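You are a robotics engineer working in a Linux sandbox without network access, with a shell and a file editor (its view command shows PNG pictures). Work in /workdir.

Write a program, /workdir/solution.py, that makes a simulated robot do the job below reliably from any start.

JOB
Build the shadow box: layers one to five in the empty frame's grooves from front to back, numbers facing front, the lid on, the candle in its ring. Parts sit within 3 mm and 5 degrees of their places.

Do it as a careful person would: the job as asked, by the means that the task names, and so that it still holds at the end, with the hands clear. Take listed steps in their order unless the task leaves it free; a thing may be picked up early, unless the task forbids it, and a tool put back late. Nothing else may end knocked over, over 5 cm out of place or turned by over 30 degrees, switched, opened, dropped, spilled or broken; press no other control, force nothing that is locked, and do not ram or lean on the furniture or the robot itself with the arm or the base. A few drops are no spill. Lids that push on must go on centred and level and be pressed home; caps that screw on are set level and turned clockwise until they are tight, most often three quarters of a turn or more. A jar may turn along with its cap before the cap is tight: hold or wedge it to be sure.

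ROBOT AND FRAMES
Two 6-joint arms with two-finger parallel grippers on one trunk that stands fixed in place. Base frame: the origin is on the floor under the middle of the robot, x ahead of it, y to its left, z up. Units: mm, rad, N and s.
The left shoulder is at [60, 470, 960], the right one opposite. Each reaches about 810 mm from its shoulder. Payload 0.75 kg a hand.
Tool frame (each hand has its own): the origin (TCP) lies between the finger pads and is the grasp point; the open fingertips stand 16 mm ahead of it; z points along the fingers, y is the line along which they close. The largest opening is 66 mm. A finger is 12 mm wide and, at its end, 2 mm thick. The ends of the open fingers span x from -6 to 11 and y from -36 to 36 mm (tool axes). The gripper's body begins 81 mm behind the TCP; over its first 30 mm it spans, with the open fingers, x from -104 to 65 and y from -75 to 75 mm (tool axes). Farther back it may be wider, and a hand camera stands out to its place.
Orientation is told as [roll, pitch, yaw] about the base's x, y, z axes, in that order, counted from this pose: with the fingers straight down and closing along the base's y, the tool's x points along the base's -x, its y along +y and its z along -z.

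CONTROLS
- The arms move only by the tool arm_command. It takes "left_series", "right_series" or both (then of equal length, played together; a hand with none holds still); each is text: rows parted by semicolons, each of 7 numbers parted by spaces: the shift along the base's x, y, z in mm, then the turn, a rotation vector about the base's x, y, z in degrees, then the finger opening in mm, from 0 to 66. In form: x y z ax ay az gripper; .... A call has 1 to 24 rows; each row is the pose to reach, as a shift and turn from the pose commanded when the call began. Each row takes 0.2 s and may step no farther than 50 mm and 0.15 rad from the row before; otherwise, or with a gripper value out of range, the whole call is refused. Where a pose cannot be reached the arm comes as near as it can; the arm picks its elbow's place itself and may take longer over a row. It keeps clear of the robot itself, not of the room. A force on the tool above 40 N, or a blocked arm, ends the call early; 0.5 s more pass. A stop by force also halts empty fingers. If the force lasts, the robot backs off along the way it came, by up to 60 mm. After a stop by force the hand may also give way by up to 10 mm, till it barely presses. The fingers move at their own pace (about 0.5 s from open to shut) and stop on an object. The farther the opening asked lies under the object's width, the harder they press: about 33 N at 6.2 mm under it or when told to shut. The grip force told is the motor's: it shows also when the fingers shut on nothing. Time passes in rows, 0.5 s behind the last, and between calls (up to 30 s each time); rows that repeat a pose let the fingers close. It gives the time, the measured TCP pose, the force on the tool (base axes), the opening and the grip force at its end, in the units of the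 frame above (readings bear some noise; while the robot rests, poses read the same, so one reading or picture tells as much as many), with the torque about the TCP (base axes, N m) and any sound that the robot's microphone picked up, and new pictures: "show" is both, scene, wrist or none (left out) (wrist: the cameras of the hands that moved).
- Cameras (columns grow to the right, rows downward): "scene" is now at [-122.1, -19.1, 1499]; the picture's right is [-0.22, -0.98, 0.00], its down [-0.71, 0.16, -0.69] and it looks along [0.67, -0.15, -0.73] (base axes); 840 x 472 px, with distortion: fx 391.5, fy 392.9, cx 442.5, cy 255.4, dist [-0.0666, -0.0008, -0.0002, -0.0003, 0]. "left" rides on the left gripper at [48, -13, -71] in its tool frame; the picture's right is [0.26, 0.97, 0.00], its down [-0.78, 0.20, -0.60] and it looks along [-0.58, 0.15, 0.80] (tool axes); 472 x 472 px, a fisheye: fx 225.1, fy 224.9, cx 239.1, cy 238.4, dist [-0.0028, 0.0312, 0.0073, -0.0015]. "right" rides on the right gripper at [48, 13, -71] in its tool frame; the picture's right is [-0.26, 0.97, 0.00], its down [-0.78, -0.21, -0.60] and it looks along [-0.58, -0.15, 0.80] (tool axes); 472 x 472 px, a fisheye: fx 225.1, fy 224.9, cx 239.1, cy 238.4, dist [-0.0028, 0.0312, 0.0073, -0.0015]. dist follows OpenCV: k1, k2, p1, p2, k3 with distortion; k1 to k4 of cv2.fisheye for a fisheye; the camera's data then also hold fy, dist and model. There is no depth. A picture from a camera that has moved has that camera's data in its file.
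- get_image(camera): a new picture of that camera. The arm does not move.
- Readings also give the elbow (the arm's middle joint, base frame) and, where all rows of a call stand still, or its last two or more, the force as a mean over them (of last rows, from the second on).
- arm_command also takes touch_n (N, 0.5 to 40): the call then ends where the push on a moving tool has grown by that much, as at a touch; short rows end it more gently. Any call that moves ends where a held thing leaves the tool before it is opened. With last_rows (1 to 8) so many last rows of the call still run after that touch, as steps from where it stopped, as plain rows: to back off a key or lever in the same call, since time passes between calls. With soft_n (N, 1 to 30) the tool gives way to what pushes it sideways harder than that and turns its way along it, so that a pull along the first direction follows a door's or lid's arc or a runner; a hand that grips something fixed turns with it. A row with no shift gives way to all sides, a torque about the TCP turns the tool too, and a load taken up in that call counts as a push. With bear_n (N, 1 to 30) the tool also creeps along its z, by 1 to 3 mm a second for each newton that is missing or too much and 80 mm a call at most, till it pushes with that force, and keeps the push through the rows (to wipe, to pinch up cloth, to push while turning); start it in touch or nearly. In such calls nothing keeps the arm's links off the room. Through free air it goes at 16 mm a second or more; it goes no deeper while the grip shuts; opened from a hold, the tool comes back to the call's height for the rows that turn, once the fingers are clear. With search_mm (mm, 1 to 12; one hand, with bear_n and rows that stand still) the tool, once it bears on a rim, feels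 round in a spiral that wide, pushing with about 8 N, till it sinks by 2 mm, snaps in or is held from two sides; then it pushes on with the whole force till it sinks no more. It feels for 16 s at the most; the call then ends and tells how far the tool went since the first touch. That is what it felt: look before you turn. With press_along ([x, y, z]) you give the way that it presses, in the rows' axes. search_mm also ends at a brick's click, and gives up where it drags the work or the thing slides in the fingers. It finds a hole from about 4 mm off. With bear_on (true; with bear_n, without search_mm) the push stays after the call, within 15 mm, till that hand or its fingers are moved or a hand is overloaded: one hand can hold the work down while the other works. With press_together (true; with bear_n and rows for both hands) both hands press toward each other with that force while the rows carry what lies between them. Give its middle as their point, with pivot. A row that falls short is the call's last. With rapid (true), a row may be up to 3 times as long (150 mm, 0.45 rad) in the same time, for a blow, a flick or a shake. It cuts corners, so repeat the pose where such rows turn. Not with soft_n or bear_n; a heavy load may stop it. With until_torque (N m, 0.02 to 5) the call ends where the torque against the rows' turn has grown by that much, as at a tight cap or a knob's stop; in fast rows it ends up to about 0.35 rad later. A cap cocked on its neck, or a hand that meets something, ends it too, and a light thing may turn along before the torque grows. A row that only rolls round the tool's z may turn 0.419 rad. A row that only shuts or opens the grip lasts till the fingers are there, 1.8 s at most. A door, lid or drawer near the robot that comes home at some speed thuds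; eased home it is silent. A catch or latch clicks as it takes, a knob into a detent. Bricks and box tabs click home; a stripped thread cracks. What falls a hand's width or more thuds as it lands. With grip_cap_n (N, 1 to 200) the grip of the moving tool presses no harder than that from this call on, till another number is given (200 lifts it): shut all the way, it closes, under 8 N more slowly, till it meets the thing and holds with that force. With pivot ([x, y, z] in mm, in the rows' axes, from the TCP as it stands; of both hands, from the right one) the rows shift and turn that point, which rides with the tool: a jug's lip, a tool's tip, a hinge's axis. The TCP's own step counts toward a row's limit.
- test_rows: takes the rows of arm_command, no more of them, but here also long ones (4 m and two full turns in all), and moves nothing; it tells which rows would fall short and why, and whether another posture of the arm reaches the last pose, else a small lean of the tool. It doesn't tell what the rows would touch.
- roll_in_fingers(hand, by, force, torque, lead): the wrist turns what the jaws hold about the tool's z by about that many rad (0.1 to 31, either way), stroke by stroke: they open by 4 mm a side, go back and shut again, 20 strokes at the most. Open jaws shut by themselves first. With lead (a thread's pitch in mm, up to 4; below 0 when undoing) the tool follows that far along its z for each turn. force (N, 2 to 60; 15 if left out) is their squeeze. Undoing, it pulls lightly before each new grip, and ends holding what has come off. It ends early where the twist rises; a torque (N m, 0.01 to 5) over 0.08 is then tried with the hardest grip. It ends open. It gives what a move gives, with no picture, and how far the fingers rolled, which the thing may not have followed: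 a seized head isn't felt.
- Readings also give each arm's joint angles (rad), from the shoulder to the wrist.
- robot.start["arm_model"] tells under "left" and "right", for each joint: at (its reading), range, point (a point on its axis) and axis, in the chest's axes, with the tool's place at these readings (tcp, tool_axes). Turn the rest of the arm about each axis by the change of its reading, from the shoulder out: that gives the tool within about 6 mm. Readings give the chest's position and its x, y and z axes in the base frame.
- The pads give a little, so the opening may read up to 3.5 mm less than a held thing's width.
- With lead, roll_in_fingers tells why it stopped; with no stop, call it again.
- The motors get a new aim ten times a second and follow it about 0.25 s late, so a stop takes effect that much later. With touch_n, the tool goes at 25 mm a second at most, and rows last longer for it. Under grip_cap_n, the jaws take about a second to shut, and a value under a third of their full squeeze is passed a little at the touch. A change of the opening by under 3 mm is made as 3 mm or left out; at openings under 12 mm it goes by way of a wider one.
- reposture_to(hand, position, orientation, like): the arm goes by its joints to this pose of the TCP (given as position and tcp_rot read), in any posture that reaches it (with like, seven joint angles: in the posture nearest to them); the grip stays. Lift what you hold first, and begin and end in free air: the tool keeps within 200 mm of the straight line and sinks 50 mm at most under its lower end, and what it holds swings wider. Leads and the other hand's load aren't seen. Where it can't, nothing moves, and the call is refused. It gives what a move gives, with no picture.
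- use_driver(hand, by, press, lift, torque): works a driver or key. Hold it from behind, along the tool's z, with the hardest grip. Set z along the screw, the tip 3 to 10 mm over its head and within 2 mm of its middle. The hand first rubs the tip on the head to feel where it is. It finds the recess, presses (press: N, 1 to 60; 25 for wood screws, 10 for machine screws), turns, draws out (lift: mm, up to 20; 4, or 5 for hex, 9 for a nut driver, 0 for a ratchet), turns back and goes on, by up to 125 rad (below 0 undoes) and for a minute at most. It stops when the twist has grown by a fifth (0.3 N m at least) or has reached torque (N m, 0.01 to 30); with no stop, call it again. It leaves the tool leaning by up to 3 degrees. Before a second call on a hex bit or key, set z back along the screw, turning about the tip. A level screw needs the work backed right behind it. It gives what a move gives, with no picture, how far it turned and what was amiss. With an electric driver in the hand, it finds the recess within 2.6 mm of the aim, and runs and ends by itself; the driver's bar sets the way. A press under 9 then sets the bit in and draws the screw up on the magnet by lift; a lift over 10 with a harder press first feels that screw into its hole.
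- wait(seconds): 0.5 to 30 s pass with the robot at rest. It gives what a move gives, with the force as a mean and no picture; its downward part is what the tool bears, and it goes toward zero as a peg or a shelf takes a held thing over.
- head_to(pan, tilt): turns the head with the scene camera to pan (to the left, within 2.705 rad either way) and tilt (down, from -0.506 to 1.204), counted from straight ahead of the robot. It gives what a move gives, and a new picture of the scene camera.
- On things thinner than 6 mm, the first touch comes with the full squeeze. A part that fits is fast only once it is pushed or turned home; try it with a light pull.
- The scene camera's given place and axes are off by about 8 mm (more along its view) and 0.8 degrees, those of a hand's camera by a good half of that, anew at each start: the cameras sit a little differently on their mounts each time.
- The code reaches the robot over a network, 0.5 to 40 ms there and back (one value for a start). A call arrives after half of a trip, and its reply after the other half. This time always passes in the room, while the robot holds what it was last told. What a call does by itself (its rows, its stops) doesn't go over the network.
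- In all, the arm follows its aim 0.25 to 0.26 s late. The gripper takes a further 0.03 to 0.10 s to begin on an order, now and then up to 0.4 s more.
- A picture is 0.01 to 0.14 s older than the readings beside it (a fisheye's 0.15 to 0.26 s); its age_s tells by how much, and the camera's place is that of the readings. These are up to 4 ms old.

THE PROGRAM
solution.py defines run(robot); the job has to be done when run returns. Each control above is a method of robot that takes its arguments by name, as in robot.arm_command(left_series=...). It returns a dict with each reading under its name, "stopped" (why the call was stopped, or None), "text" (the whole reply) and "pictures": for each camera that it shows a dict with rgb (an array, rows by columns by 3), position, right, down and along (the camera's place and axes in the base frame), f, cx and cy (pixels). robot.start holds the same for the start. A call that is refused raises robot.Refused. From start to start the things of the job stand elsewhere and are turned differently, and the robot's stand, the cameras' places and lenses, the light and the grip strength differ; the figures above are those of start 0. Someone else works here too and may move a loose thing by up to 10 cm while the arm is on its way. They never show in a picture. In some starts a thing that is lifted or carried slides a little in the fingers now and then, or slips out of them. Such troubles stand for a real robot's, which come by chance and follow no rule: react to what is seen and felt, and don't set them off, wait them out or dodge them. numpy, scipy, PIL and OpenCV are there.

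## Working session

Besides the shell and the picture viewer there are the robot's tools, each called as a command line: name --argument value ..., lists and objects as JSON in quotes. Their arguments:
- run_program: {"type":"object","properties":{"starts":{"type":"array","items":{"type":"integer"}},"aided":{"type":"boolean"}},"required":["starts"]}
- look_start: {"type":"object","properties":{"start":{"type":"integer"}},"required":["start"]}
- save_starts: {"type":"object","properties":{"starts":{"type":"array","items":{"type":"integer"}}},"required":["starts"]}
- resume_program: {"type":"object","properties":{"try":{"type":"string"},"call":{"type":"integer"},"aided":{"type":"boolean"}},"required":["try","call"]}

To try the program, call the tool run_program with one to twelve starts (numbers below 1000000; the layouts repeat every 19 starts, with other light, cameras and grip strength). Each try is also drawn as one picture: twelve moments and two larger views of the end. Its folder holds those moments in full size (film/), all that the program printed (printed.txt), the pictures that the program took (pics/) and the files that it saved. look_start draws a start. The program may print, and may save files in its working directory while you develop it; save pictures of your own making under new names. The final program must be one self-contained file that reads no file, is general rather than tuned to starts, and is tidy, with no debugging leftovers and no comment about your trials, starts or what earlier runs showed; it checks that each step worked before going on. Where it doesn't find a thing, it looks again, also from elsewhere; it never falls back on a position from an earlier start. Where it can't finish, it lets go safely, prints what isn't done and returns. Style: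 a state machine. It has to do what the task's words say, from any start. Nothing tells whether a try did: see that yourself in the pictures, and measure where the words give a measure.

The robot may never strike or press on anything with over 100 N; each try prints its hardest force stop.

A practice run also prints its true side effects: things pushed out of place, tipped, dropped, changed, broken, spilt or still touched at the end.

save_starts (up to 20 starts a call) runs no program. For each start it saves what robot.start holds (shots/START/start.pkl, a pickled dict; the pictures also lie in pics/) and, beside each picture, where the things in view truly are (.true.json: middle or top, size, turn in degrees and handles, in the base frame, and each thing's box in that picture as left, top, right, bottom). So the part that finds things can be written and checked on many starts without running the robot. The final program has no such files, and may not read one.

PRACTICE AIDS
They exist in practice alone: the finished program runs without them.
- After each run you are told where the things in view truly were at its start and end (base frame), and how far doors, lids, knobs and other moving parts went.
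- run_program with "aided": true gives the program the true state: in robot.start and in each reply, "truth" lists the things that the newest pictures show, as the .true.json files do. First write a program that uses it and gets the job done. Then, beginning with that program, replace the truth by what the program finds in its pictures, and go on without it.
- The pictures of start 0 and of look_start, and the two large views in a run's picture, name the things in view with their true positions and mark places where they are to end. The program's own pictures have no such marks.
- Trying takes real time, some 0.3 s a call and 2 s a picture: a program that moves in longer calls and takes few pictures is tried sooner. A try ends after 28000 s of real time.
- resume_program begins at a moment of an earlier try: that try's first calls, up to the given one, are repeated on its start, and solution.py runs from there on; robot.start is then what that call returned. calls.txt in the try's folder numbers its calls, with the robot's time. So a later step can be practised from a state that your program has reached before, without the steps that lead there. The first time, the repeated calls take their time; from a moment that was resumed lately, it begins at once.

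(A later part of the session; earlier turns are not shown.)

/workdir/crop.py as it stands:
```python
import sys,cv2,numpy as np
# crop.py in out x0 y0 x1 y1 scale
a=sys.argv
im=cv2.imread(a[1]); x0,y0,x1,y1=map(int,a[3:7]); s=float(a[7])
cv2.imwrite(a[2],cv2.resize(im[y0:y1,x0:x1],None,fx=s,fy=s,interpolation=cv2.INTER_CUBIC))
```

```bash
cd /workdir; cut -c1-150 runs/004_start6/printed.txt | head -52; cat > grid.py <<'E'
import sys,cv2,numpy as np,os
# grid.py out cols scale files...
out,cols,s=sys.argv[1],int(sys.argv[2]),float(sys.argv[3])
ims=[]
for f in sys.argv[4:]:
    im=cv2.resize(cv2.imread(f),None,fx=s,fy=s,interpolation=cv2.INTER_CUBIC if s>1 else cv2.INTER_AREA)
    cv2.putText(im,os.path.basename(f)[:-4],(3,16),0,0.55,(0,255,255),2); ims.append(im)
H=max(i.shape[0] for i in ims);W=max(i.shape[1] for i in ims)
ims=[cv2.copyMakeBorder(i,0,H-i.shape[0],0,W-i.shape[1],0) for i in ims]
while len(ims)%cols: ims.append(ims[0]*0)
cv2.imwrite(out,np.vstack([np.hstack(ims[i:i+cols]) for i in range(0,len(ims),cols)]))
E
python3 grid.py v/a.png 4 1 $(ls runs/004_start6/pics/*_right.png | tail -n +2 | head -12)
```

```text
high [ 311.  -134.4  979. ] [311.6, -131.3, 976.8] [0.012, 0.0, 1.597] [2.8, 3.7, 2.3] None
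mid [310.2 -86.4 889. ] [310.2, -86.5, 887.2] [-0.005, 0.002, 1.588] [-3.2, -4.5, -0.3] None
end [ 311.2 -144.4  884. ] [310.2, -144.2, 883.8] [0.002, -0.004, 1.59] [3.9, 4.9, -0.2] None
otherend [309.3 -34.5 884. ] [309.8, -34.6, 884.9] [-0.005, -0.004, 1.581] [-3.2, -6.3, 0.9] None
tilt [ 311.  -134.4  919. ] [310.9, -132.4, 920.2] [0.002, 0.599, 1.592] [0.7, 1.5, 0.8] None
tiltclose [ 312.  -189.4  884. ] [310.4, -191.9, 881.5] [0.002, 0.613, 1.59] [1.7, 4.1, -1.7] None
tiltfwd [ 311.  -134.4  899. ] [310.8, -132.8, 898.6] [0.0, -0.508, 1.583] [3.5, 3.8, -1.2] None
back up [ 311.  -134.4  949. ] [312.4, -135.5, 949.2] [-0.002, 0.005, 1.592] [-2.8, -4.1, -2.1] None
turn [ 311.  -134.4  949. ] [311.4, -130.8, 947.4] [-0.005, 0.003, -0.002] [2.6, 4.4, 0.6] None
front [ 276. -135.  889.] [276.6, -136.2, 887.9] [0.0, -0.304, 0.004] [2.3, 4.4, -0.9] None
top [ 376.  -133.3  899. ] [375.5, -132.2, 899.6] [0.005, 0.304, 0.0] [-5.4, -4.7, -0.8] None
ring [ 426.  -132.4  889. ] [426.5, -131.5, 887.4] [-0.002, 0.302, 0.004] [-6.0, -5.1, -1.0] None
up [ 311.  -134.4  969. ] [310.5, -134.8, 968.4] [0.004, -0.005, 1.599] [4.1, 4.8, 0.7] None
0 1 [ 0.  -0.1 -0.1] [0. 0. 0.] [4.3, 5.0, -0.1] 36.6 [0.927, 0.23, 0.0, 1.578, 0.005, 1.333, -0.674]
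0 1 [0. 0. 0.] [0. 0. 0.] [3.3, 4.0, 0.6] 37.4 [0.927, 0.23, 0.0, 1.578, 0.005, 1.332, -0.674]
0 1 [ 0.  -0.1  0. ] [0. 0. 0.] [1.5, 3.5, 0.2] 38.1 [0.927, 0.23, 0.0, 1.578, 0.005, 1.332, -0.674]
0 1 [ 0.3 -0.1  0. ] [0. 0. 0.] [1.3, 3.1, -0.5] 38.8 [0.925, 0.23, 0.0, 1.578, 0.005, 1.332, -0.675]
0 1 [ 0.5 -0.6  0.1] [0. 0. 0.] [0.2, 0.2, -2.7] 39.5 [0.923, 0.23, 0.0, 1.578, 0.005, 1.332, -0.677]
0 1 [ 0.5 -0.3  0. ] [0. 0. 0.] [-0.1, -0.5, -1.7] 40.3 [0.922, 0.23, 0.0, 1.578, 0.005, 1.332, -0.679]
0 -1 [0.1 0.  0. ] [0. 0. 0.] [-0.7, -0.6, -2.0] 41.0 [0.922, 0.23, 0.0, 1.578, 0.005, 1.332, -0.679]
0 -1 [0.  0.1 0.1] [0. 0. 0.] [1.2, 2.7, -0.7] 41.7 [0.922, 0.23, 0.0, 1.578, 0.005, 1.332, -0.679]
0 -1 [0. 0. 0.] [0. 0. 0.] [2.4, 2.5, -0.1] 42.4 [0.922, 0.23, 0.0, 1.578, 0.005, 1.332, -0.679]
0 -1 [0. 0. 0.] [ 0.    0.   -0.11] [3.3, 3.7, 0.5] 43.2 [0.922, 0.23, 0.0, 1.578, 0.005, 1.332, -0.677]
0 -1 [-0.6  0.7 -0.7] [ 0.12 -0.11 -0.  ] [3.9, 4.9, 0.5] 43.9 [0.925, 0.23, 0.0, 1.58, 0.005, 1.33, -0.675]
0 -1 [-0.5 -0.2 -0.2] [-0.12  0.11  0.  ] [4.1, 4.8, 0.7] 44.6 [0.925, 0.23, 0.0, 1.581, 0.005, 1.33, -0.674]
0 -1 [-0.7  0.6  0. ] [0. 0. 0.] [4.0, 4.9, 0.0] 45.3 [0.927, 0.229, 0.0, 1.581, 0.005, 1.33, -0.672]
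0 -1 [-0.8  0.3 -0.2] [0. 0. 0.] [3.3, 4.7, 0.5] 46.0 [0.93, 0.23, 0.0, 1.581, 0.005, 1.33, -0.67]
0 3 [-0.5 -0.4  0. ] [-0.   -0.    0.11] [0.8, 0.9, -0.1] 46.8 [0.93, 0.227, 0.0, 1.583, 0.005, 1.328, -0.67]
0 3 [ 2.3 -0.9  0.7] [ 0.12 -0.11 -0.  ] [-2.4, -2.5, -2.9] 47.5 [0.923, 0.227, 0.0, 1.581, 0.005, 1.328, -0.675]
0 3 [2.9 0.6 2.7] [ 0.29 -0.28 -0.  ] [-2.0, -3.1, -2.8] 48.2 [0.92, 0.227, 0.0, 1.573, 0.003, 1.33, -0.681]
0 -3 [ 0.5 -0.1  1. ] [ 0.01 -0.23 -0.52] [0.4, 1.0, 0.4] 48.9 [0.92, 0.227, 0.0, 1.569, 0.002, 1.332, -0.672]
0 -3 [-1.9  0.9 -0.5] [-0.12  0.11  0.  ] [2.3, 3.9, 0.7] 49.6 [0.925, 0.227, 0.0, 1.571, 0.002, 1.333, -0.667]
0 -3 [-3.6 -0.7 -3.1] [-0.47  0.39  0.  ] [4.1, 5.5, 0.7] 50.4 [0.93, 0.227, 0.0, 1.583, 0.002, 1.332, -0.66]
1 1 [-0.5  0.3  0. ] [ 0.   -0.11 -0.  ] [1.4, 1.6, -0.1] 51.1 [0.932, 0.227, 0.0, 1.583, 0.0, 1.332, -0.658]
1 1 [-0.4  0.1  0.1] [0. 0. 0.] [1.3, 2.7, -0.6] 51.8 [0.934, 0.227, 0.0, 1.583, 0.0, 1.332, -0.656]
1 1 [-0.9  0.8 -0.2] [0. 0. 0.] [0.4, 0.1, -1.4] 52.5 [0.935, 0.227, 0.0, 1.583, 0.0, 1.332, -0.654]
1 1 [-0.4  0.5  0.3] [0. 0. 0.] [-2.4, -1.8, -1.9] 53.3 [0.937, 0.227, 0.0, 1.581, 0.0, 1.332, -0.653]
1 1 [0.6 1.2 1.3] [ 0.18 -0.23 -0.  ] [-1.0, -2.4, -3.1] 54.0 [0.937, 0.227, 0.0, 1.576, 0.0, 1.332, -0.653]
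1 1 [-0.9  1.3  1.2] [0.11 0.06 0.  ] [-2.1, -1.8, -2.1] 54.7 [0.942, 0.227, 0.0, 1.573, 0.0, 1.333, -0.649]
1 -1 [0.  0.  0.1] [0. 0. 0.] [-1.5, -1.9, -0.9] 55.4 [0.942, 0.227, 0.0, 1.573, 0.0, 1.333, -0.649]
1 -1 [0. 0. 0.] [0. 0. 0.] [1.5, 0.9, 0.3] 56.1 [0.942, 0.227, 0.0, 1.573, 0.0, 1.333, -0.649]
1 -1 [0. 0. 0.] [0. 0. 0.] [1.4, 3.5, 0.5] 56.9 [0.942, 0.227, 0.0, 1.573, 0.0, 1.333, -0.649]
1 -1 [0. 0. 0.] [0. 0. 0.] [1.9, 3.3, 0.2] 57.6 [0.941, 0.227, 0.0, 1.573, 0.0, 1.333, -0.651]
1 -1 [ 0.3 -1.  -1. ] [-0.12  0.06  0.  ] [2.9, 5.3, 0.8] 58.3 [0.941, 0.227, 0.0, 1.576, 0.0, 1.333, -0.651]
1 -1 [ 0.4 -0.8 -0.2] [-0.06 -0.   -0.  ] [3.4, 4.2, 0.7] 59.0 [0.937, 0.227, 0.0, 1.578, 0.0, 1.333, -0.653]
1 -1 [-0.4 -1.9 -1.4] [-0.12  0.11  0.  ] [3.2, 6.0, 0.0] 59.8 [0.935, 0.225, 0.0, 1.585, 0.0, 1.333, -0.654]
1 -1 [ 0.2 -0.9  0.4] [0. 0. 0.] [3.9, 5.1, 0.1] 60.5 [0.934, 0.222, 0.0, 1.587, 0.0, 1.332, -0.656]
1 3 [0. 0. 0.] [0. 0. 0.] [-0.5, 0.2, -1.1] 61.2 [0.934, 0.222, 0.0, 1.587, 0.0, 1.332, -0.656]
1 3 [0.6 1.2 1.5] [ 0.18 -0.17 -0.  ] [-2.5, -2.4, -1.9] 61.9 [0.935, 0.223, 0.0, 1.581, 0.0, 1.332, -0.654]
1 3 [-0.2  3.7  3.3] [ 0.41 -0.34 -0.  ] [-2.6, -4.5, -2.2] 62.6 [0.941, 0.223, 0.0, 1.571, 0.0, 1.333, -0.651]
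1 -3 [0.  0.1 0.1] [0. 0. 0.] [1.1, 1.0, 2.0] 63.4 [0.941, 0.223, 0.0, 1.571, 0.0, 1.333, -0.651]
1 -3 [-1.  -1.9 -2.7] [-0.29  0.22  0.  ] [2.7, 4.2, 1.0] 64.1 [0.939, 0.223, 0.0, 1.58, 0.0, 1.332, -0.651]
```

View /workdir/v/a.png

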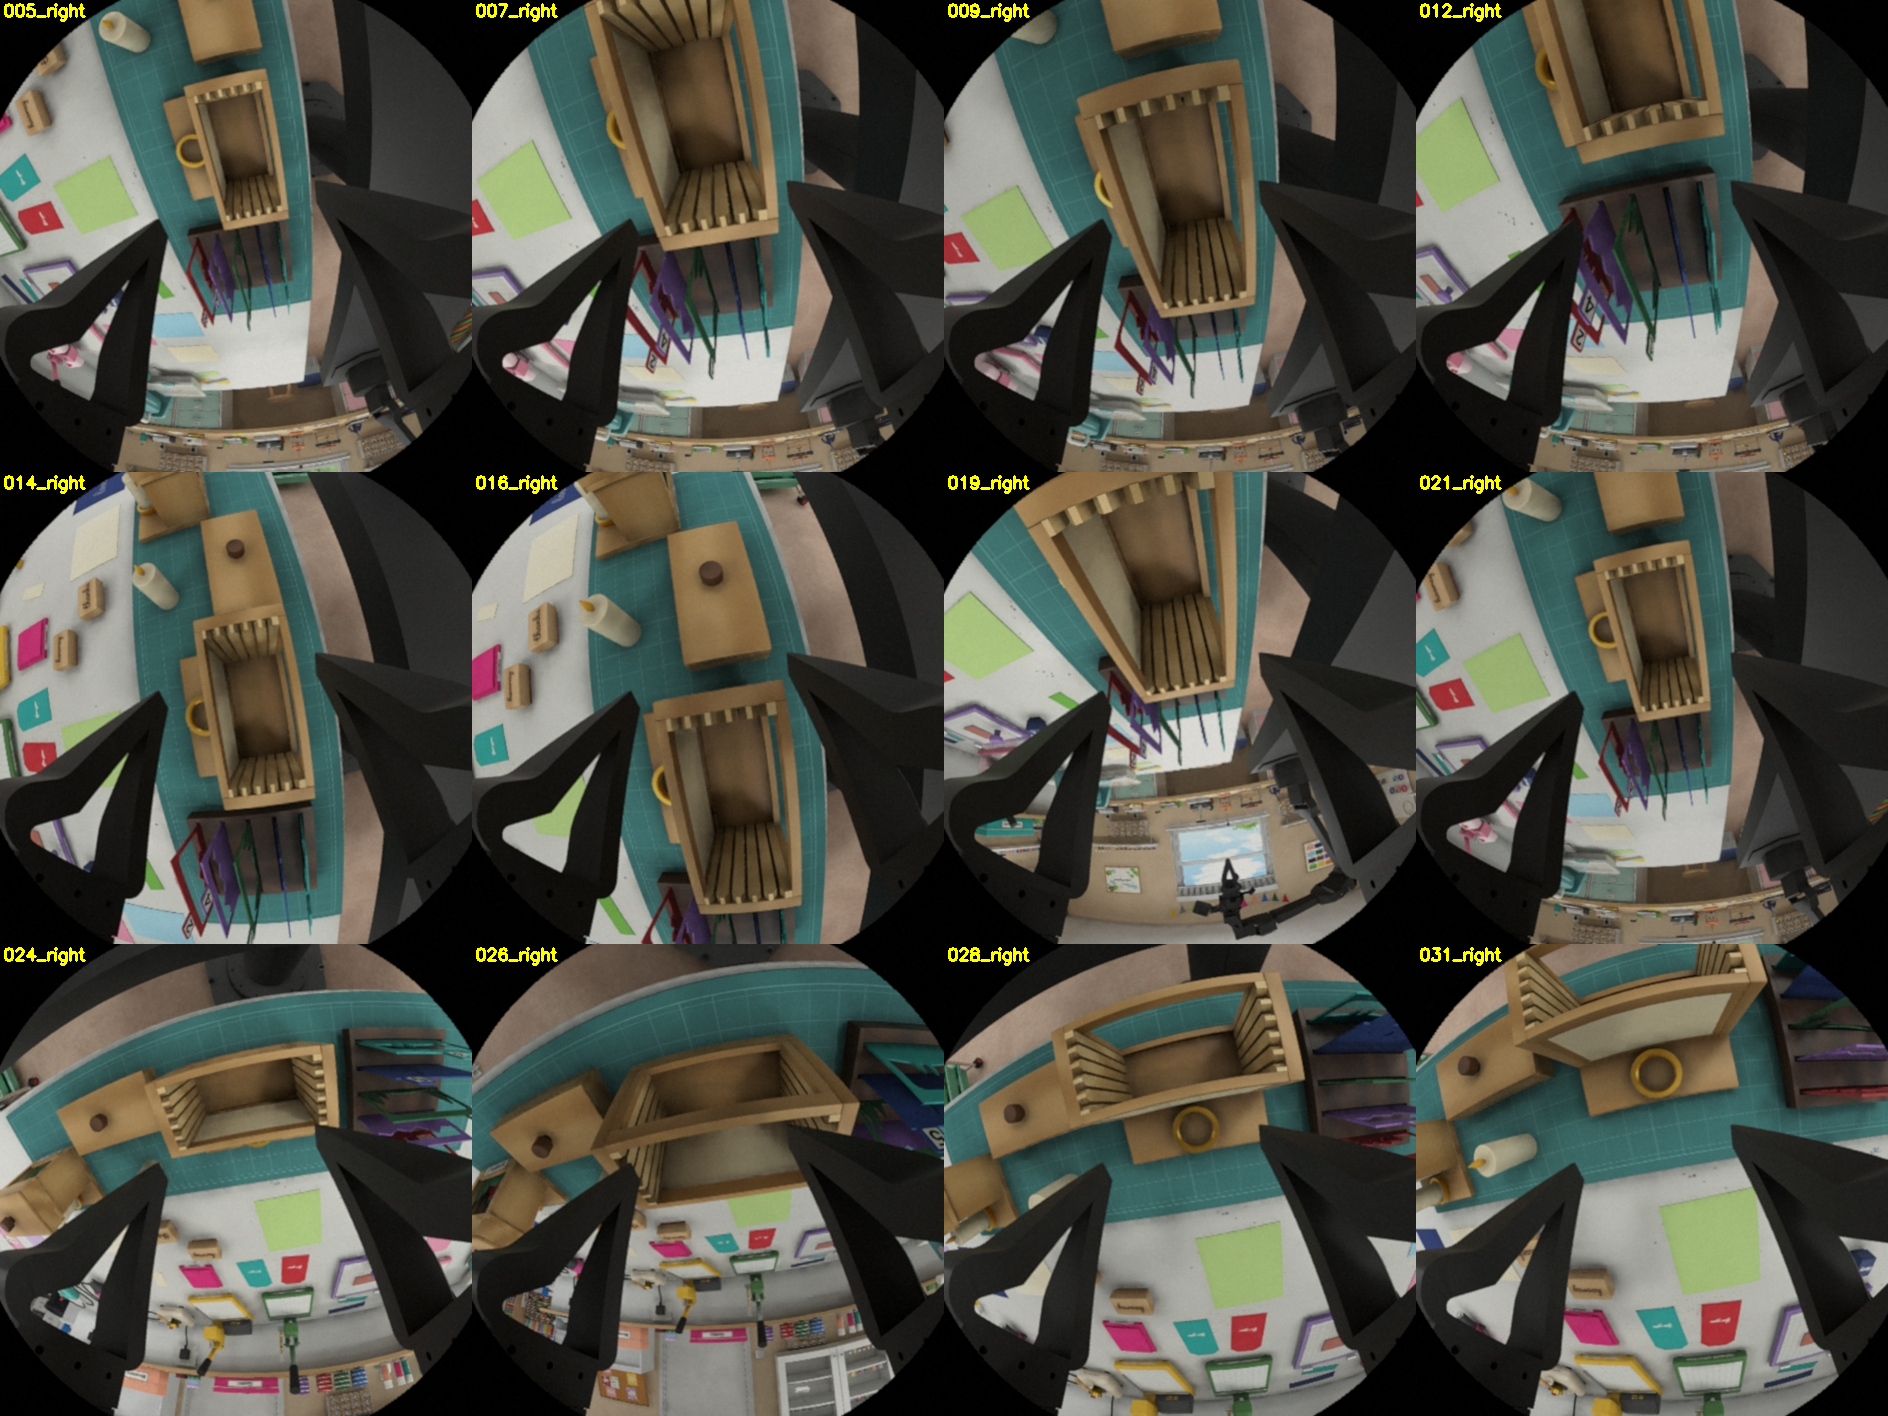

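```bash
cd /workdir; P=runs/004_start6/pics; python3 crop.py $P/009_right.png v/a1.png 120 50 320 140 8;  python3 crop.py $P/019_right.png v/a2.png 70 0 300 90 7; python3 crop.py $P/007_right.png v/a3.png 170 150 330 260 7;  python3 crop.py $P/028_right.png v/a4.png 270 20 370 160 5.5; python3 - <<'E'
import cv2,numpy as np
a=[cv2.imread(f'/workdir/v/a{i}.png') for i in (1,2,3,4)]
o=np.zeros((720+630+770,1680,3),np.uint8)
o[:720,:1600]=a[0]; o[720:1350,:1610]=a[1]; o[1350:,:1120]=a[2]; o[1350:,1125:1675]=a[3]
cv2.imwrite('/workdir/v/a.png',cv2.resize(o,None,fx=.7,fy=.7,interpolation=cv2.INTER_AREA))
E
```

```text
(no output)
```

View /workdir/v/a.png

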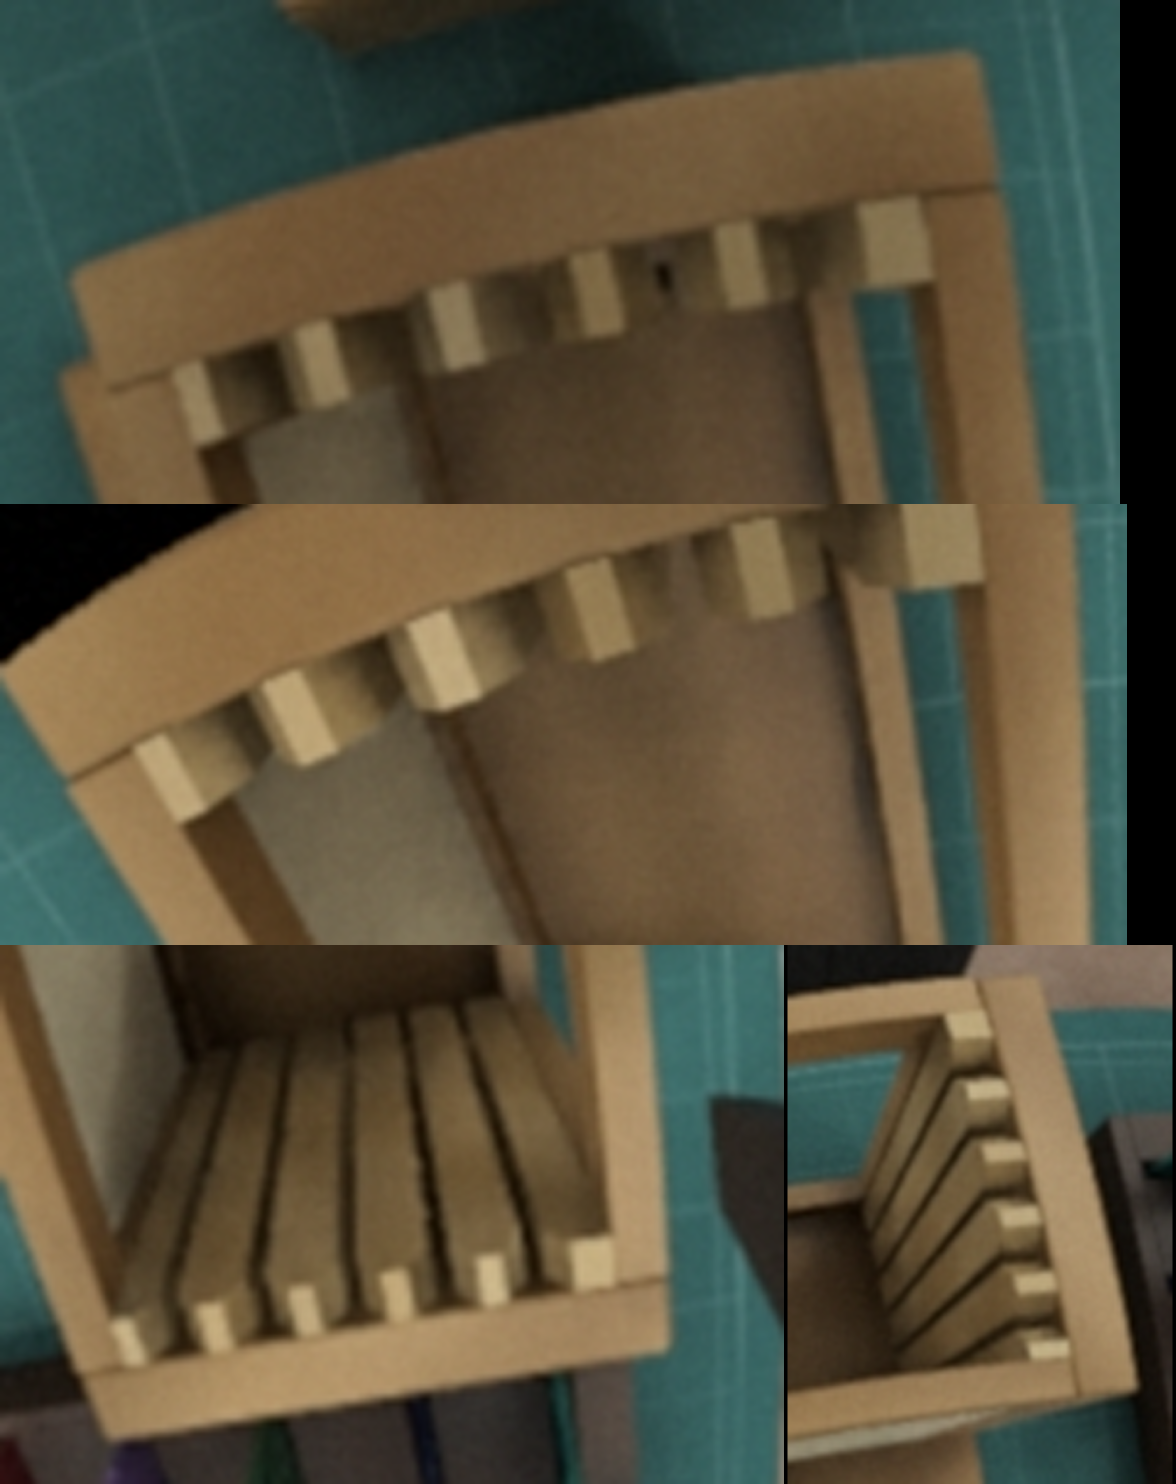

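```bash
cd /workdir; cat > dev/geo.py <<'E'
import numpy as np, cv2, pickle, json
from scipy.spatial.transform import Rotation as Rot
from scipy.optimize import least_squares
def rz(a): return Rot.from_euler('z',a).as_matrix()
def rv(v): return Rot.from_rotvec(v).as_matrix()
def T(R=np.eye(3),p=(0,0,0)):
    M=np.eye(4); M[:3,:3]=R; M[:3,3]=p; return M
def inv(M): return T(M[:3,:3].T,-M[:3,:3].T@M[:3,3])
def ap(M,P): return np.asarray(P,float)@M[:3,:3].T+M[:3,3]
def campose(p): return T(np.array([p['right'],p['down'],p['along']],float).T,p['position'])
def proj(p,C):
    k=p['dist']
    if p['model']=='fisheye':
        r=np.hypot(C[...,0],C[...,1])+1e-9; t=np.arctan2(r,C[...,2]); t2=t*t
        s=t*(1+t2*(k[0]+t2*(k[1]+t2*(k[2]+t2*k[3]))))/r
        x,y=C[...,0]*s,C[...,1]*s
    else:
        a,b=C[...,0]/C[...,2],C[...,1]/C[...,2]; r2=a*a+b*b; s=1+r2*(k[0]+r2*(k[1]+r2*k[4]))
        x=a*s+2*k[2]*a*b+k[3]*(r2+2*a*a); y=b*s+k[2]*(r2+2*b*b)+2*k[3]*a*b
    return np.stack([p['f']*x+p['cx'],p['fy']*y+p['cy']],-1)
def pics(run,cam):
    out=[]
    for tag,r in pickle.load(open(run+'/log.pkl','rb')):
        if cam in (r.get('pictures') or {}): out.append((tag,r['pictures'][cam],r))
    return out
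def ortho(p,M,o,ux,uy,w,h,s):
    """M: object->camera"""
    a,b=np.meshgrid((np.arange(int(w*s))+.5)/s,(np.arange(int(h*s))+.5)/s)
    P=np.array(o,float)+a[...,None]*np.array(ux,float)+b[...,None]*np.array(uy,float)
    uv=proj(p,ap(M,P)).astype(np.float32)
    return cv2.remap(p['rgb'][...,::-1].copy(),uv[...,0],uv[...,1],cv2.INTER_CUBIC)
def draw(p,M,segs,s=3,col=(0,255,255),im=None):
    if im is None: im=cv2.resize(p['rgb'][...,::-1],None,fx=s,fy=s,interpolation=cv2.INTER_CUBIC)
    for a,b in segs:
        P=np.linspace(a,b,20); uv=(proj(p,ap(M,P))+.5)*s-.5
        cv2.polylines(im,[np.round(uv*16).astype(np.int32)],False,col,1,cv2.LINE_AA,4)
    return im
def boxedges(lo,hi):
    c=np.array([lo,hi],float); E=[]
    for ax in range(3):
        for i in (0,1):
            for j in (0,1):
                a=np.zeros(3); u,v=(ax+1)%3,(ax+2)%3; a[u]=c[i,u]; a[v]=c[j,v]; b=a.copy(); a[ax]=c[0,ax]; b[ax]=c[1,ax]; E.append((a,b))
    return E
E
cat > dev/t1.py <<'E'
from geo import *
L=pics('../runs/004_start6','right')
W=T(rz(np.radians(-89)),[336,-134,749])@T(p=[0,-57.5,0])
segs=boxedges([60,0,0],[70,66,106])+boxedges([-70,0,0],[-60,66,106])+boxedges([-70,66,0],[70,115,8])
ims=[]
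for i in (0,2,4,10):
    tag,p,r=L[i]; M=inv(campose(p))@W
    ims.append(draw(p,M,segs,2))
cv2.imwrite('../v/a.png',np.vstack([np.hstack(ims[:2]),np.hstack(ims[2:])]))
E
cd dev; python3 t1.py
```

```text
(no output)
```

View /workdir/v/a.png

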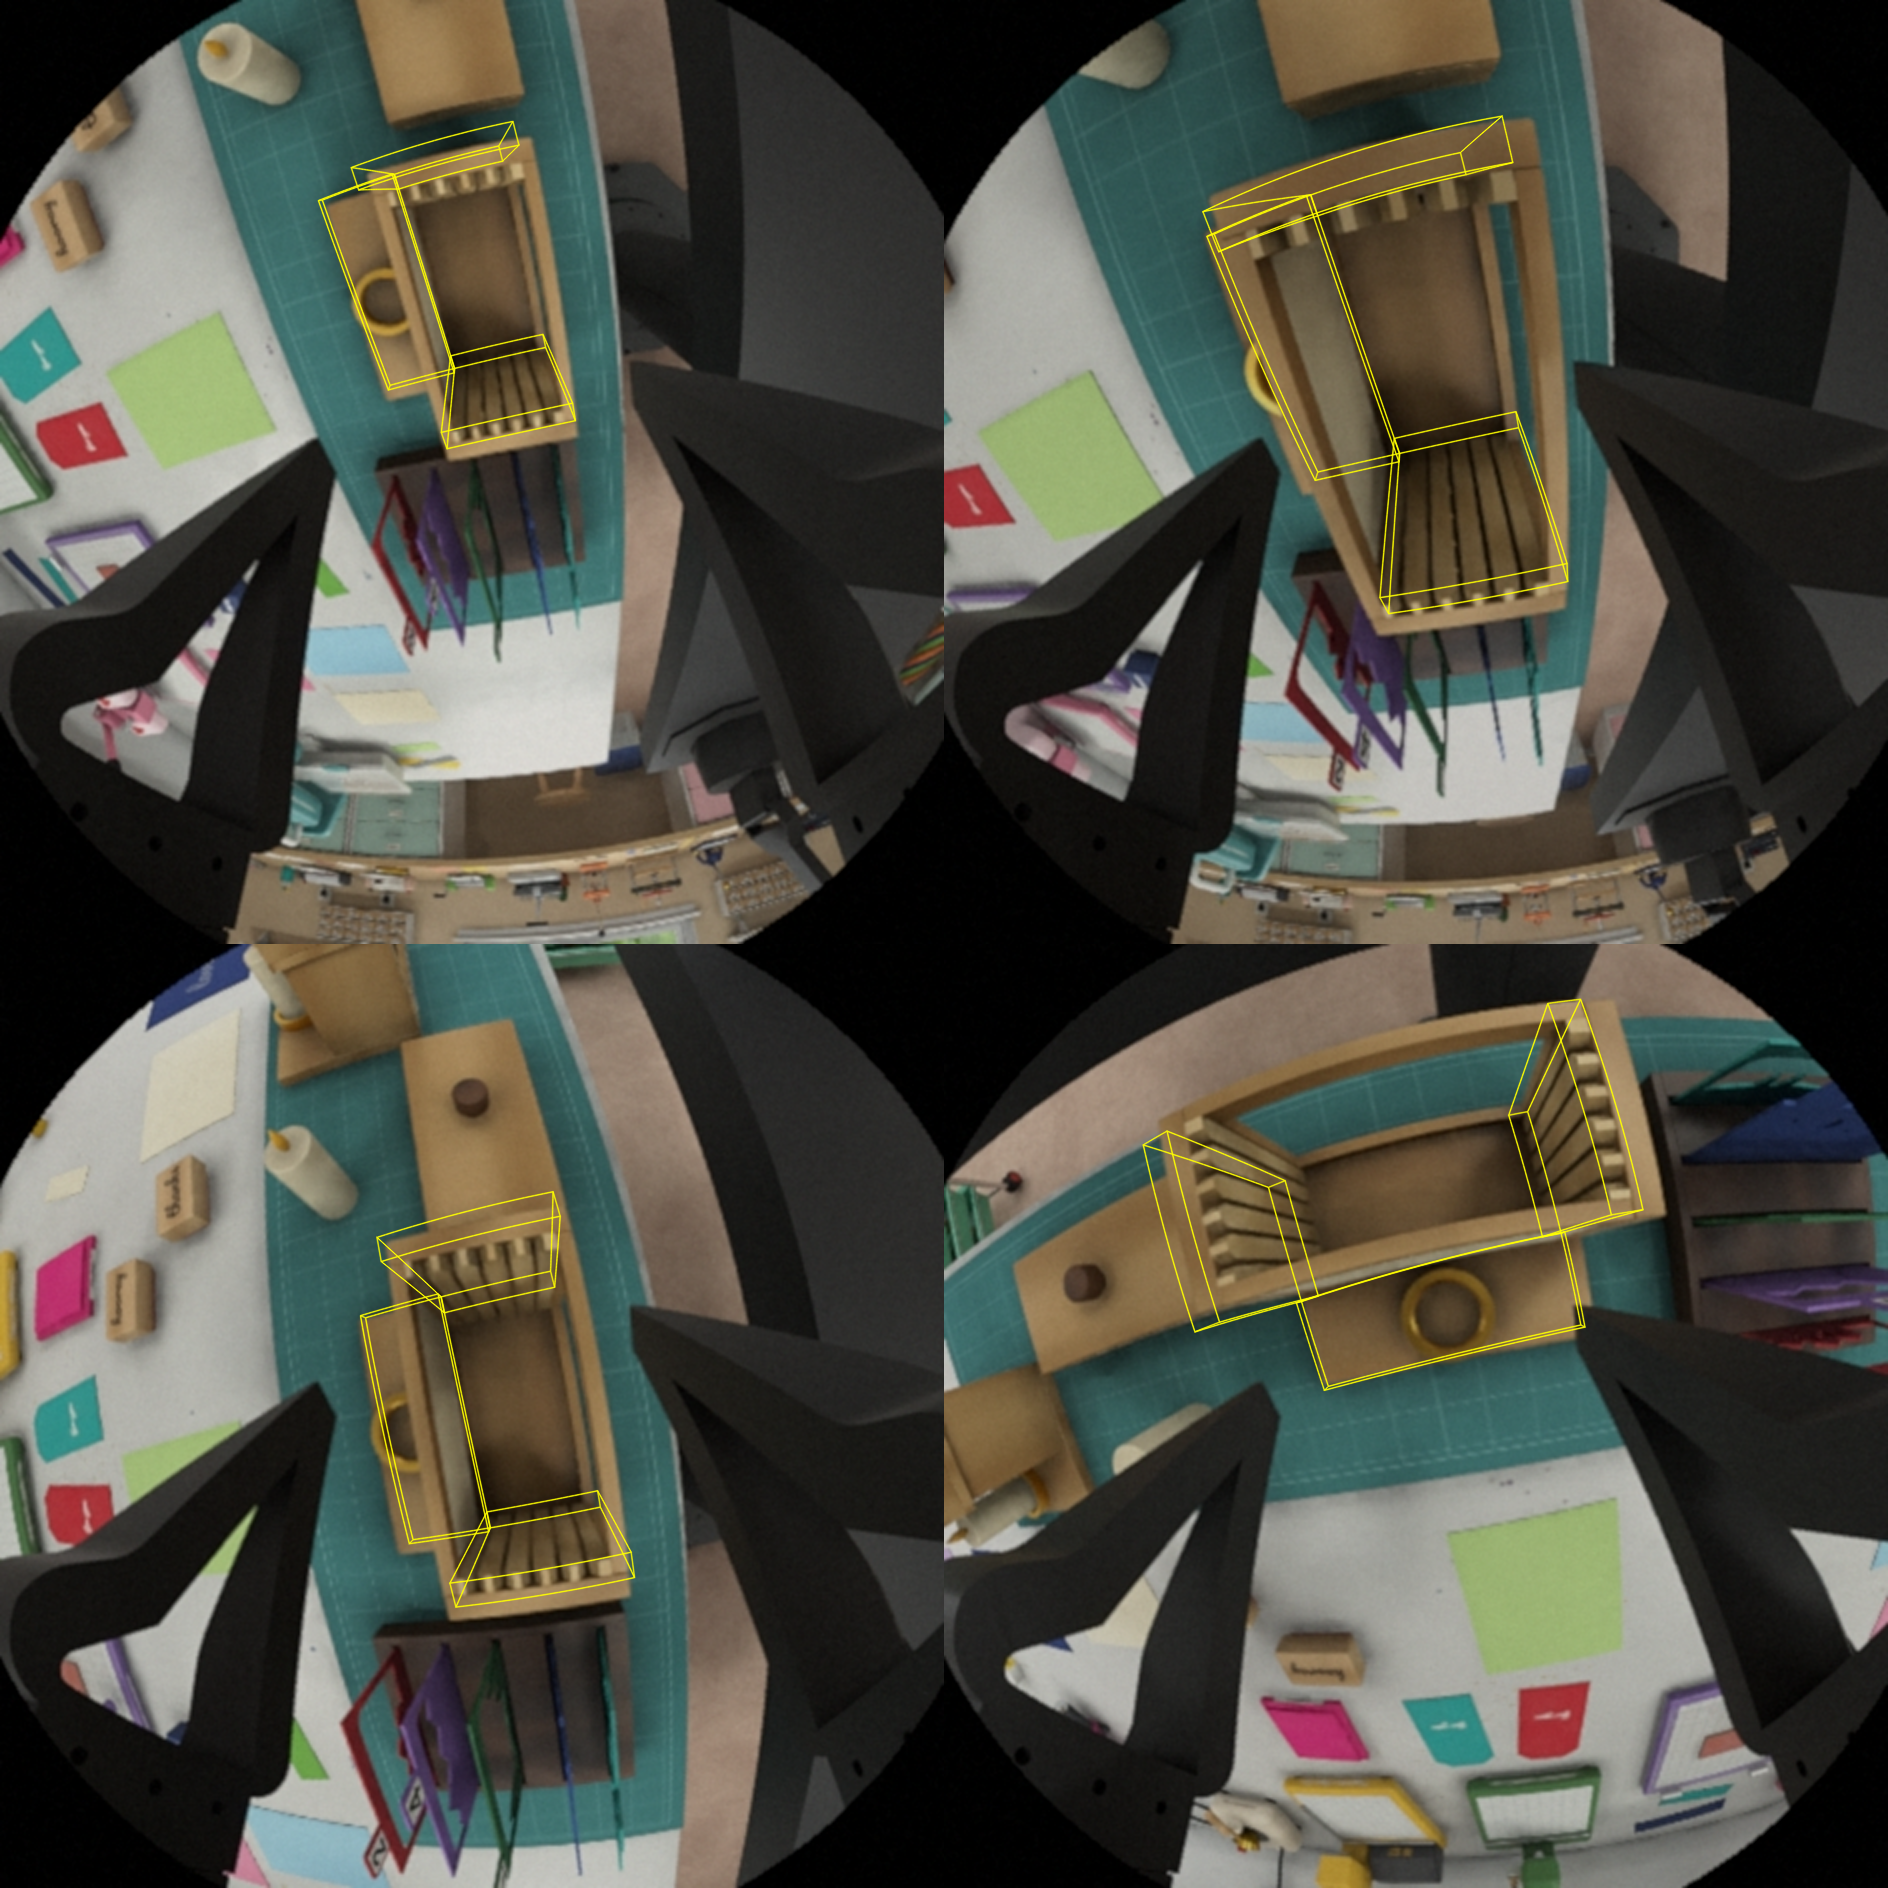

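```bash
cd /workdir/dev; cat > fit0.py <<'E'
from geo import *
from scipy.ndimage import map_coordinates
def unproj(p,uv):
    x=(uv[...,0]-p['cx'])/p['f']; y=(uv[...,1]-p['cy'])/p['fy']; k=p['dist']
    if p['model']=='fisheye':
        d=np.hypot(x,y)+1e-12; t=d.copy()
        for _ in range(8):
            t2=t*t; t=t-(t*(1+t2*(k[0]+t2*(k[1]+t2*(k[2]+t2*k[3]))))-d)/(1+t2*(3*k[0]+t2*(5*k[1]+t2*(7*k[2]+t2*9*k[3]))))
        s=np.sin(t)/d; return np.stack([x*s,y*s,np.cos(t)],-1)
    a,b=x.copy(),y.copy()
    for _ in range(8):
        r2=a*a+b*b; s=1+r2*(k[0]+r2*(k[1]+r2*k[4]))
        a=(x-2*k[2]*a*b-k[3]*(r2+2*a*a))/s; b=(y-k[2]*(r2+2*b*b)-2*k[3]*a*b)/s
    v=np.stack([a,b,np.ones_like(a)],-1); return v/np.linalg.norm(v,axis=-1,keepdims=True)
def cast(lo,hi,o,d):
    d=np.where(np.abs(d)<1e-9,1e-9,d)
    a=(lo[None]-o)/d[:,None]; b=(hi[None]-o)/d[:,None]
    n=np.minimum(a,b); t0=n.max(2); t1=np.maximum(a,b).min(2)
    t=np.where((t0<t1)&(t0>0),t0,np.inf); i=t.argmin(1); r=np.arange(len(d))
    return t[r,i],i,n[r,i].argmax(1)
def samples(p,M,model,step=2.5,bg=(60,115,110)):
    """model: list of (lo,hi,colour). returns edge index/t, expected colour step"""
    lo=np.array([m[0] for m in model],float); hi=np.array([m[1] for m in model],float); col=np.array([m[2] for m in model],float)
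    E=np.array([e for m in model for e in boxedges(m[0],m[1])])
    C=ap(M,E); L=np.linalg.norm(np.diff(C/np.linalg.norm(C,axis=2,keepdims=True),axis=1)[:,0],axis=1)*p['f']
    n=np.maximum(1,(L/step).astype(int)); idx=np.repeat(np.arange(len(E)),n); t=np.concatenate([(np.arange(k)+.5)/k for k in n])
    P=E[idx,0]+(E[idx,1]-E[idx,0])*t[:,None]; D=E[idx,1]-E[idx,0]; D/=np.linalg.norm(D,axis=1)[:,None]
    uv=proj(p,ap(M,P)); tg=proj(p,ap(M,P+D*.1))-uv; tg/=np.linalg.norm(tg,axis=1)[:,None]+1e-12; nr=np.stack([-tg[:,1],tg[:,0]],1)
    I=inv(M); o=I[:3,3]; dist=np.linalg.norm(P-o,axis=1)
    ok=cast(lo+.02,hi-.02,o,(P-o)/dist[:,None])[0]>dist-.1
    H,W=p['rgb'].shape[:2]; ok&=(uv[:,0]>4)&(uv[:,0]<W-5)&(uv[:,1]>4)&(uv[:,1]<H-5)&(ap(M,P)[:,2]>0)
    if p['model']=='fisheye': ok&=np.hypot(uv[:,0]-p['cx'],uv[:,1]-p['cy'])<255
    idx,t,P,uv,nr,dist=[a[ok] for a in (idx,t,P,uv,nr,dist)]
    cs=[];keys=[]
    for s in (-1.8,-.3,.3,1.8):
        tt,i,ax=cast(lo,hi,o,unproj(p,uv+s*nr)@I[:3,:3].T); hit=np.isfinite(tt)
        deep=np.clip((np.where(hit,tt,dist)-dist)/40,0,1)
        cs.append(np.where(hit[:,None],col[i]*(np.where(ax==2,1,.62)*(1-.25*deep))[:,None],bg))
    lg=np.log(np.array(cs)); d=lg[2]-lg[1]
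    ok=(np.linalg.norm(d,axis=1)>.15)&(np.linalg.norm(lg[0]-lg[1],axis=1)<.15)&(np.linalg.norm(lg[2]-lg[3],axis=1)<.15)
    return [a[ok] for a in (idx,t,P,uv,nr,d)]
def measure(p,uv,nr,d,R):
    im=p['rgb'].astype(np.float32)
    s=np.arange(-R-1.5,R+1.51,.5); tg=np.stack([nr[:,1],-nr[:,0]],1); pr=0
    for k in (-1,0,1):
        q=(uv[:,None]+s[None,:,None]*nr[:,None]+k*tg[:,None]).astype(np.float32)
        pr=pr+cv2.remap(im,q[...,0],q[...,1],cv2.INTER_CUBIC,borderMode=cv2.BORDER_REPLICATE)/3
    g=(pr[:,4:]+pr[:,3:-1]-pr[:,1:-3]-pr[:,:-4]); s=s[2:-2]
    u=d/np.linalg.norm(d,axis=1)[:,None]
    sc=(g*u[:,None]).sum(2)
    w=sc[:,1:-1]*np.exp(-.5*(s[1:-1]/R)**2)*((sc[:,1:-1]>=sc[:,:-2])&(sc[:,1:-1]>sc[:,2:]))
    k=w.argmax(1)+1; r=np.arange(len(uv)); a,b,c=sc[r,k-1],sc[r,k],sc[r,k+1]
    off=s[k]+.25*np.clip((a-c)/np.minimum(a-2*b+c,-1e-6),-1,1)
    dark=np.minimum(pr[r,np.maximum(k-2,0)].max(1),pr[r,np.minimum(k+6,pr.shape[1]-1)].max(1))<38
    return off,np.where((w.max(1)>0)&~dark,np.clip(b/50,0,1),0)
def pert(M,x,c): return M@T(p=c)@T(rv(x[:3]),x[3:6])@T(p=-np.array(c))
def coarse(p,M,model,R=30):
    idx,t,P,uv,nr,d=samples(p,M,model,4)
    im=cv2.GaussianBlur(p['rgb'].astype(np.float32),(0,0),1.5); gx=cv2.Sobel(im,-1,1,0); gy=cv2.Sobel(im,-1,0,1)
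    u=d/np.linalg.norm(d,axis=1)[:,None]; H,W=im.shape[:2]
    rng=np.random.default_rng(0); best=M; sig=np.r_[[.04]*3,[6]*3]; c=P.mean(0); cc=ap(M,c)
    def score(Ms):
        q=proj(p,np.einsum('kij,nj->kni',Ms[:,:3,:3],P)+Ms[:,None,:3,3]); x=np.clip(np.round(q[...,0]).astype(int),0,W-1); y=np.clip(np.round(q[...,1]).astype(int),0,H-1)
        g=((gx[y,x]*nr[:,0,None]+gy[y,x]*nr[:,1,None])*u).sum(2); return np.clip(g/80,-.3,1).mean(1)
    mu=np.zeros(6)
    for it in range(10):
        X=mu+rng.normal(size=(3000 if it<2 else 800,6))*sig
        Ms=np.array([pert(M,x,c) for x in X]); s=score(Ms); o=np.argsort(-s)[:12]
        mu=X[o[0]]; sig=sig*.7
    return pert(M,mu,c),s.max()
def refine(p,M,model,Rs=(4,3,2,1.5,1.5),**kw):
    for R in Rs:
        idx,t,P,uv,nr,d=samples(p,M,model,**kw); off,w=measure(p,uv,nr,d,R); c=P.mean(0)
        f=lambda x:(((proj(p,ap(pert(M,x,c),P))-uv)*nr).sum(1)-off)*w
        r=least_squares(f,np.zeros(6),loss='cauchy',f_scale=R/4,x_scale=[.01]*3+[1]*3); M=pert(M,r.x,c)
    return M,(idx,t,P,uv+nr*off[:,None],nr,w,r.fun)
def show(p,info,s=3):
    im=cv2.resize(p['rgb'][...,::-1],None,fx=s,fy=s,interpolation=cv2.INTER_CUBIC)
    idx,t,P,q,nr,w,res=info
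    for a,n,ww,e in zip(q,nr,w,res):
        z=(a+n*e/max(ww,.05)+.5)*s-.5
        cv2.circle(im,tuple(np.round(z*16).astype(int)),14,(255,0,0) if ww<.1 else (0,255,0) if abs(e/ww)<.5 else (0,0,255),-1,cv2.LINE_AA,4)
    return im
E
cat > t2.py <<'E'
from fit0 import *
L=pics('../runs/004_start6','right')
W=T(rz(np.radians(-89)),[336,-134,749])@T(p=[0,-57.5,0])
wood=(170,130,80)
model=[([60,0,0],[70,66,106],wood),([-70,0,0],[-60,66,106],wood),([-70,0,0],[70,115,8],wood),([-60,0,96],[60,5,106],wood),([-60,61,96],[60,67,106],wood),([-60,64,8],[60,65,96],(190,180,150))]
ims=[];Ms=[]
for i in range(13):
    tag,p,r=L[i]; M=inv(campose(p))@W
    M,s=coarse(p,M,model); M,info=refine(p,M,model); Ms.append(M)
    print(i,tag[0],round(s,2),np.median(abs(info[-1])).round(2))
    ims.append(ortho(p,M,[-80,80,106],[1,0,0],[0,-1,0],160,90,3.6))
pickle.dump(Ms,open('Ms.pkl','wb'))
cv2.imwrite('../v/a.png',np.vstack([np.hstack(ims[i:i+3]) for i in range(0,12,3)]))
E
time python3 t2.py
```

```text
0 high 0.74 0.21
1 mid 0.7 0.09
2 end 0.78 0.09
3 otherend 0.69 0.07
4 tilt 0.68 0.05
5 tiltclose 0.69 0.12
6 tiltfwd 0.77 0.25
7 back up 0.75 0.13
8 turn 0.68 0.11
9 front 0.41 0.04
10 top 0.62 0.08
11 ring 0.71 0.09
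12 up 0.76 0.24
real	0m22.783s
user	0m21.715s
sys	0m1.111s
```

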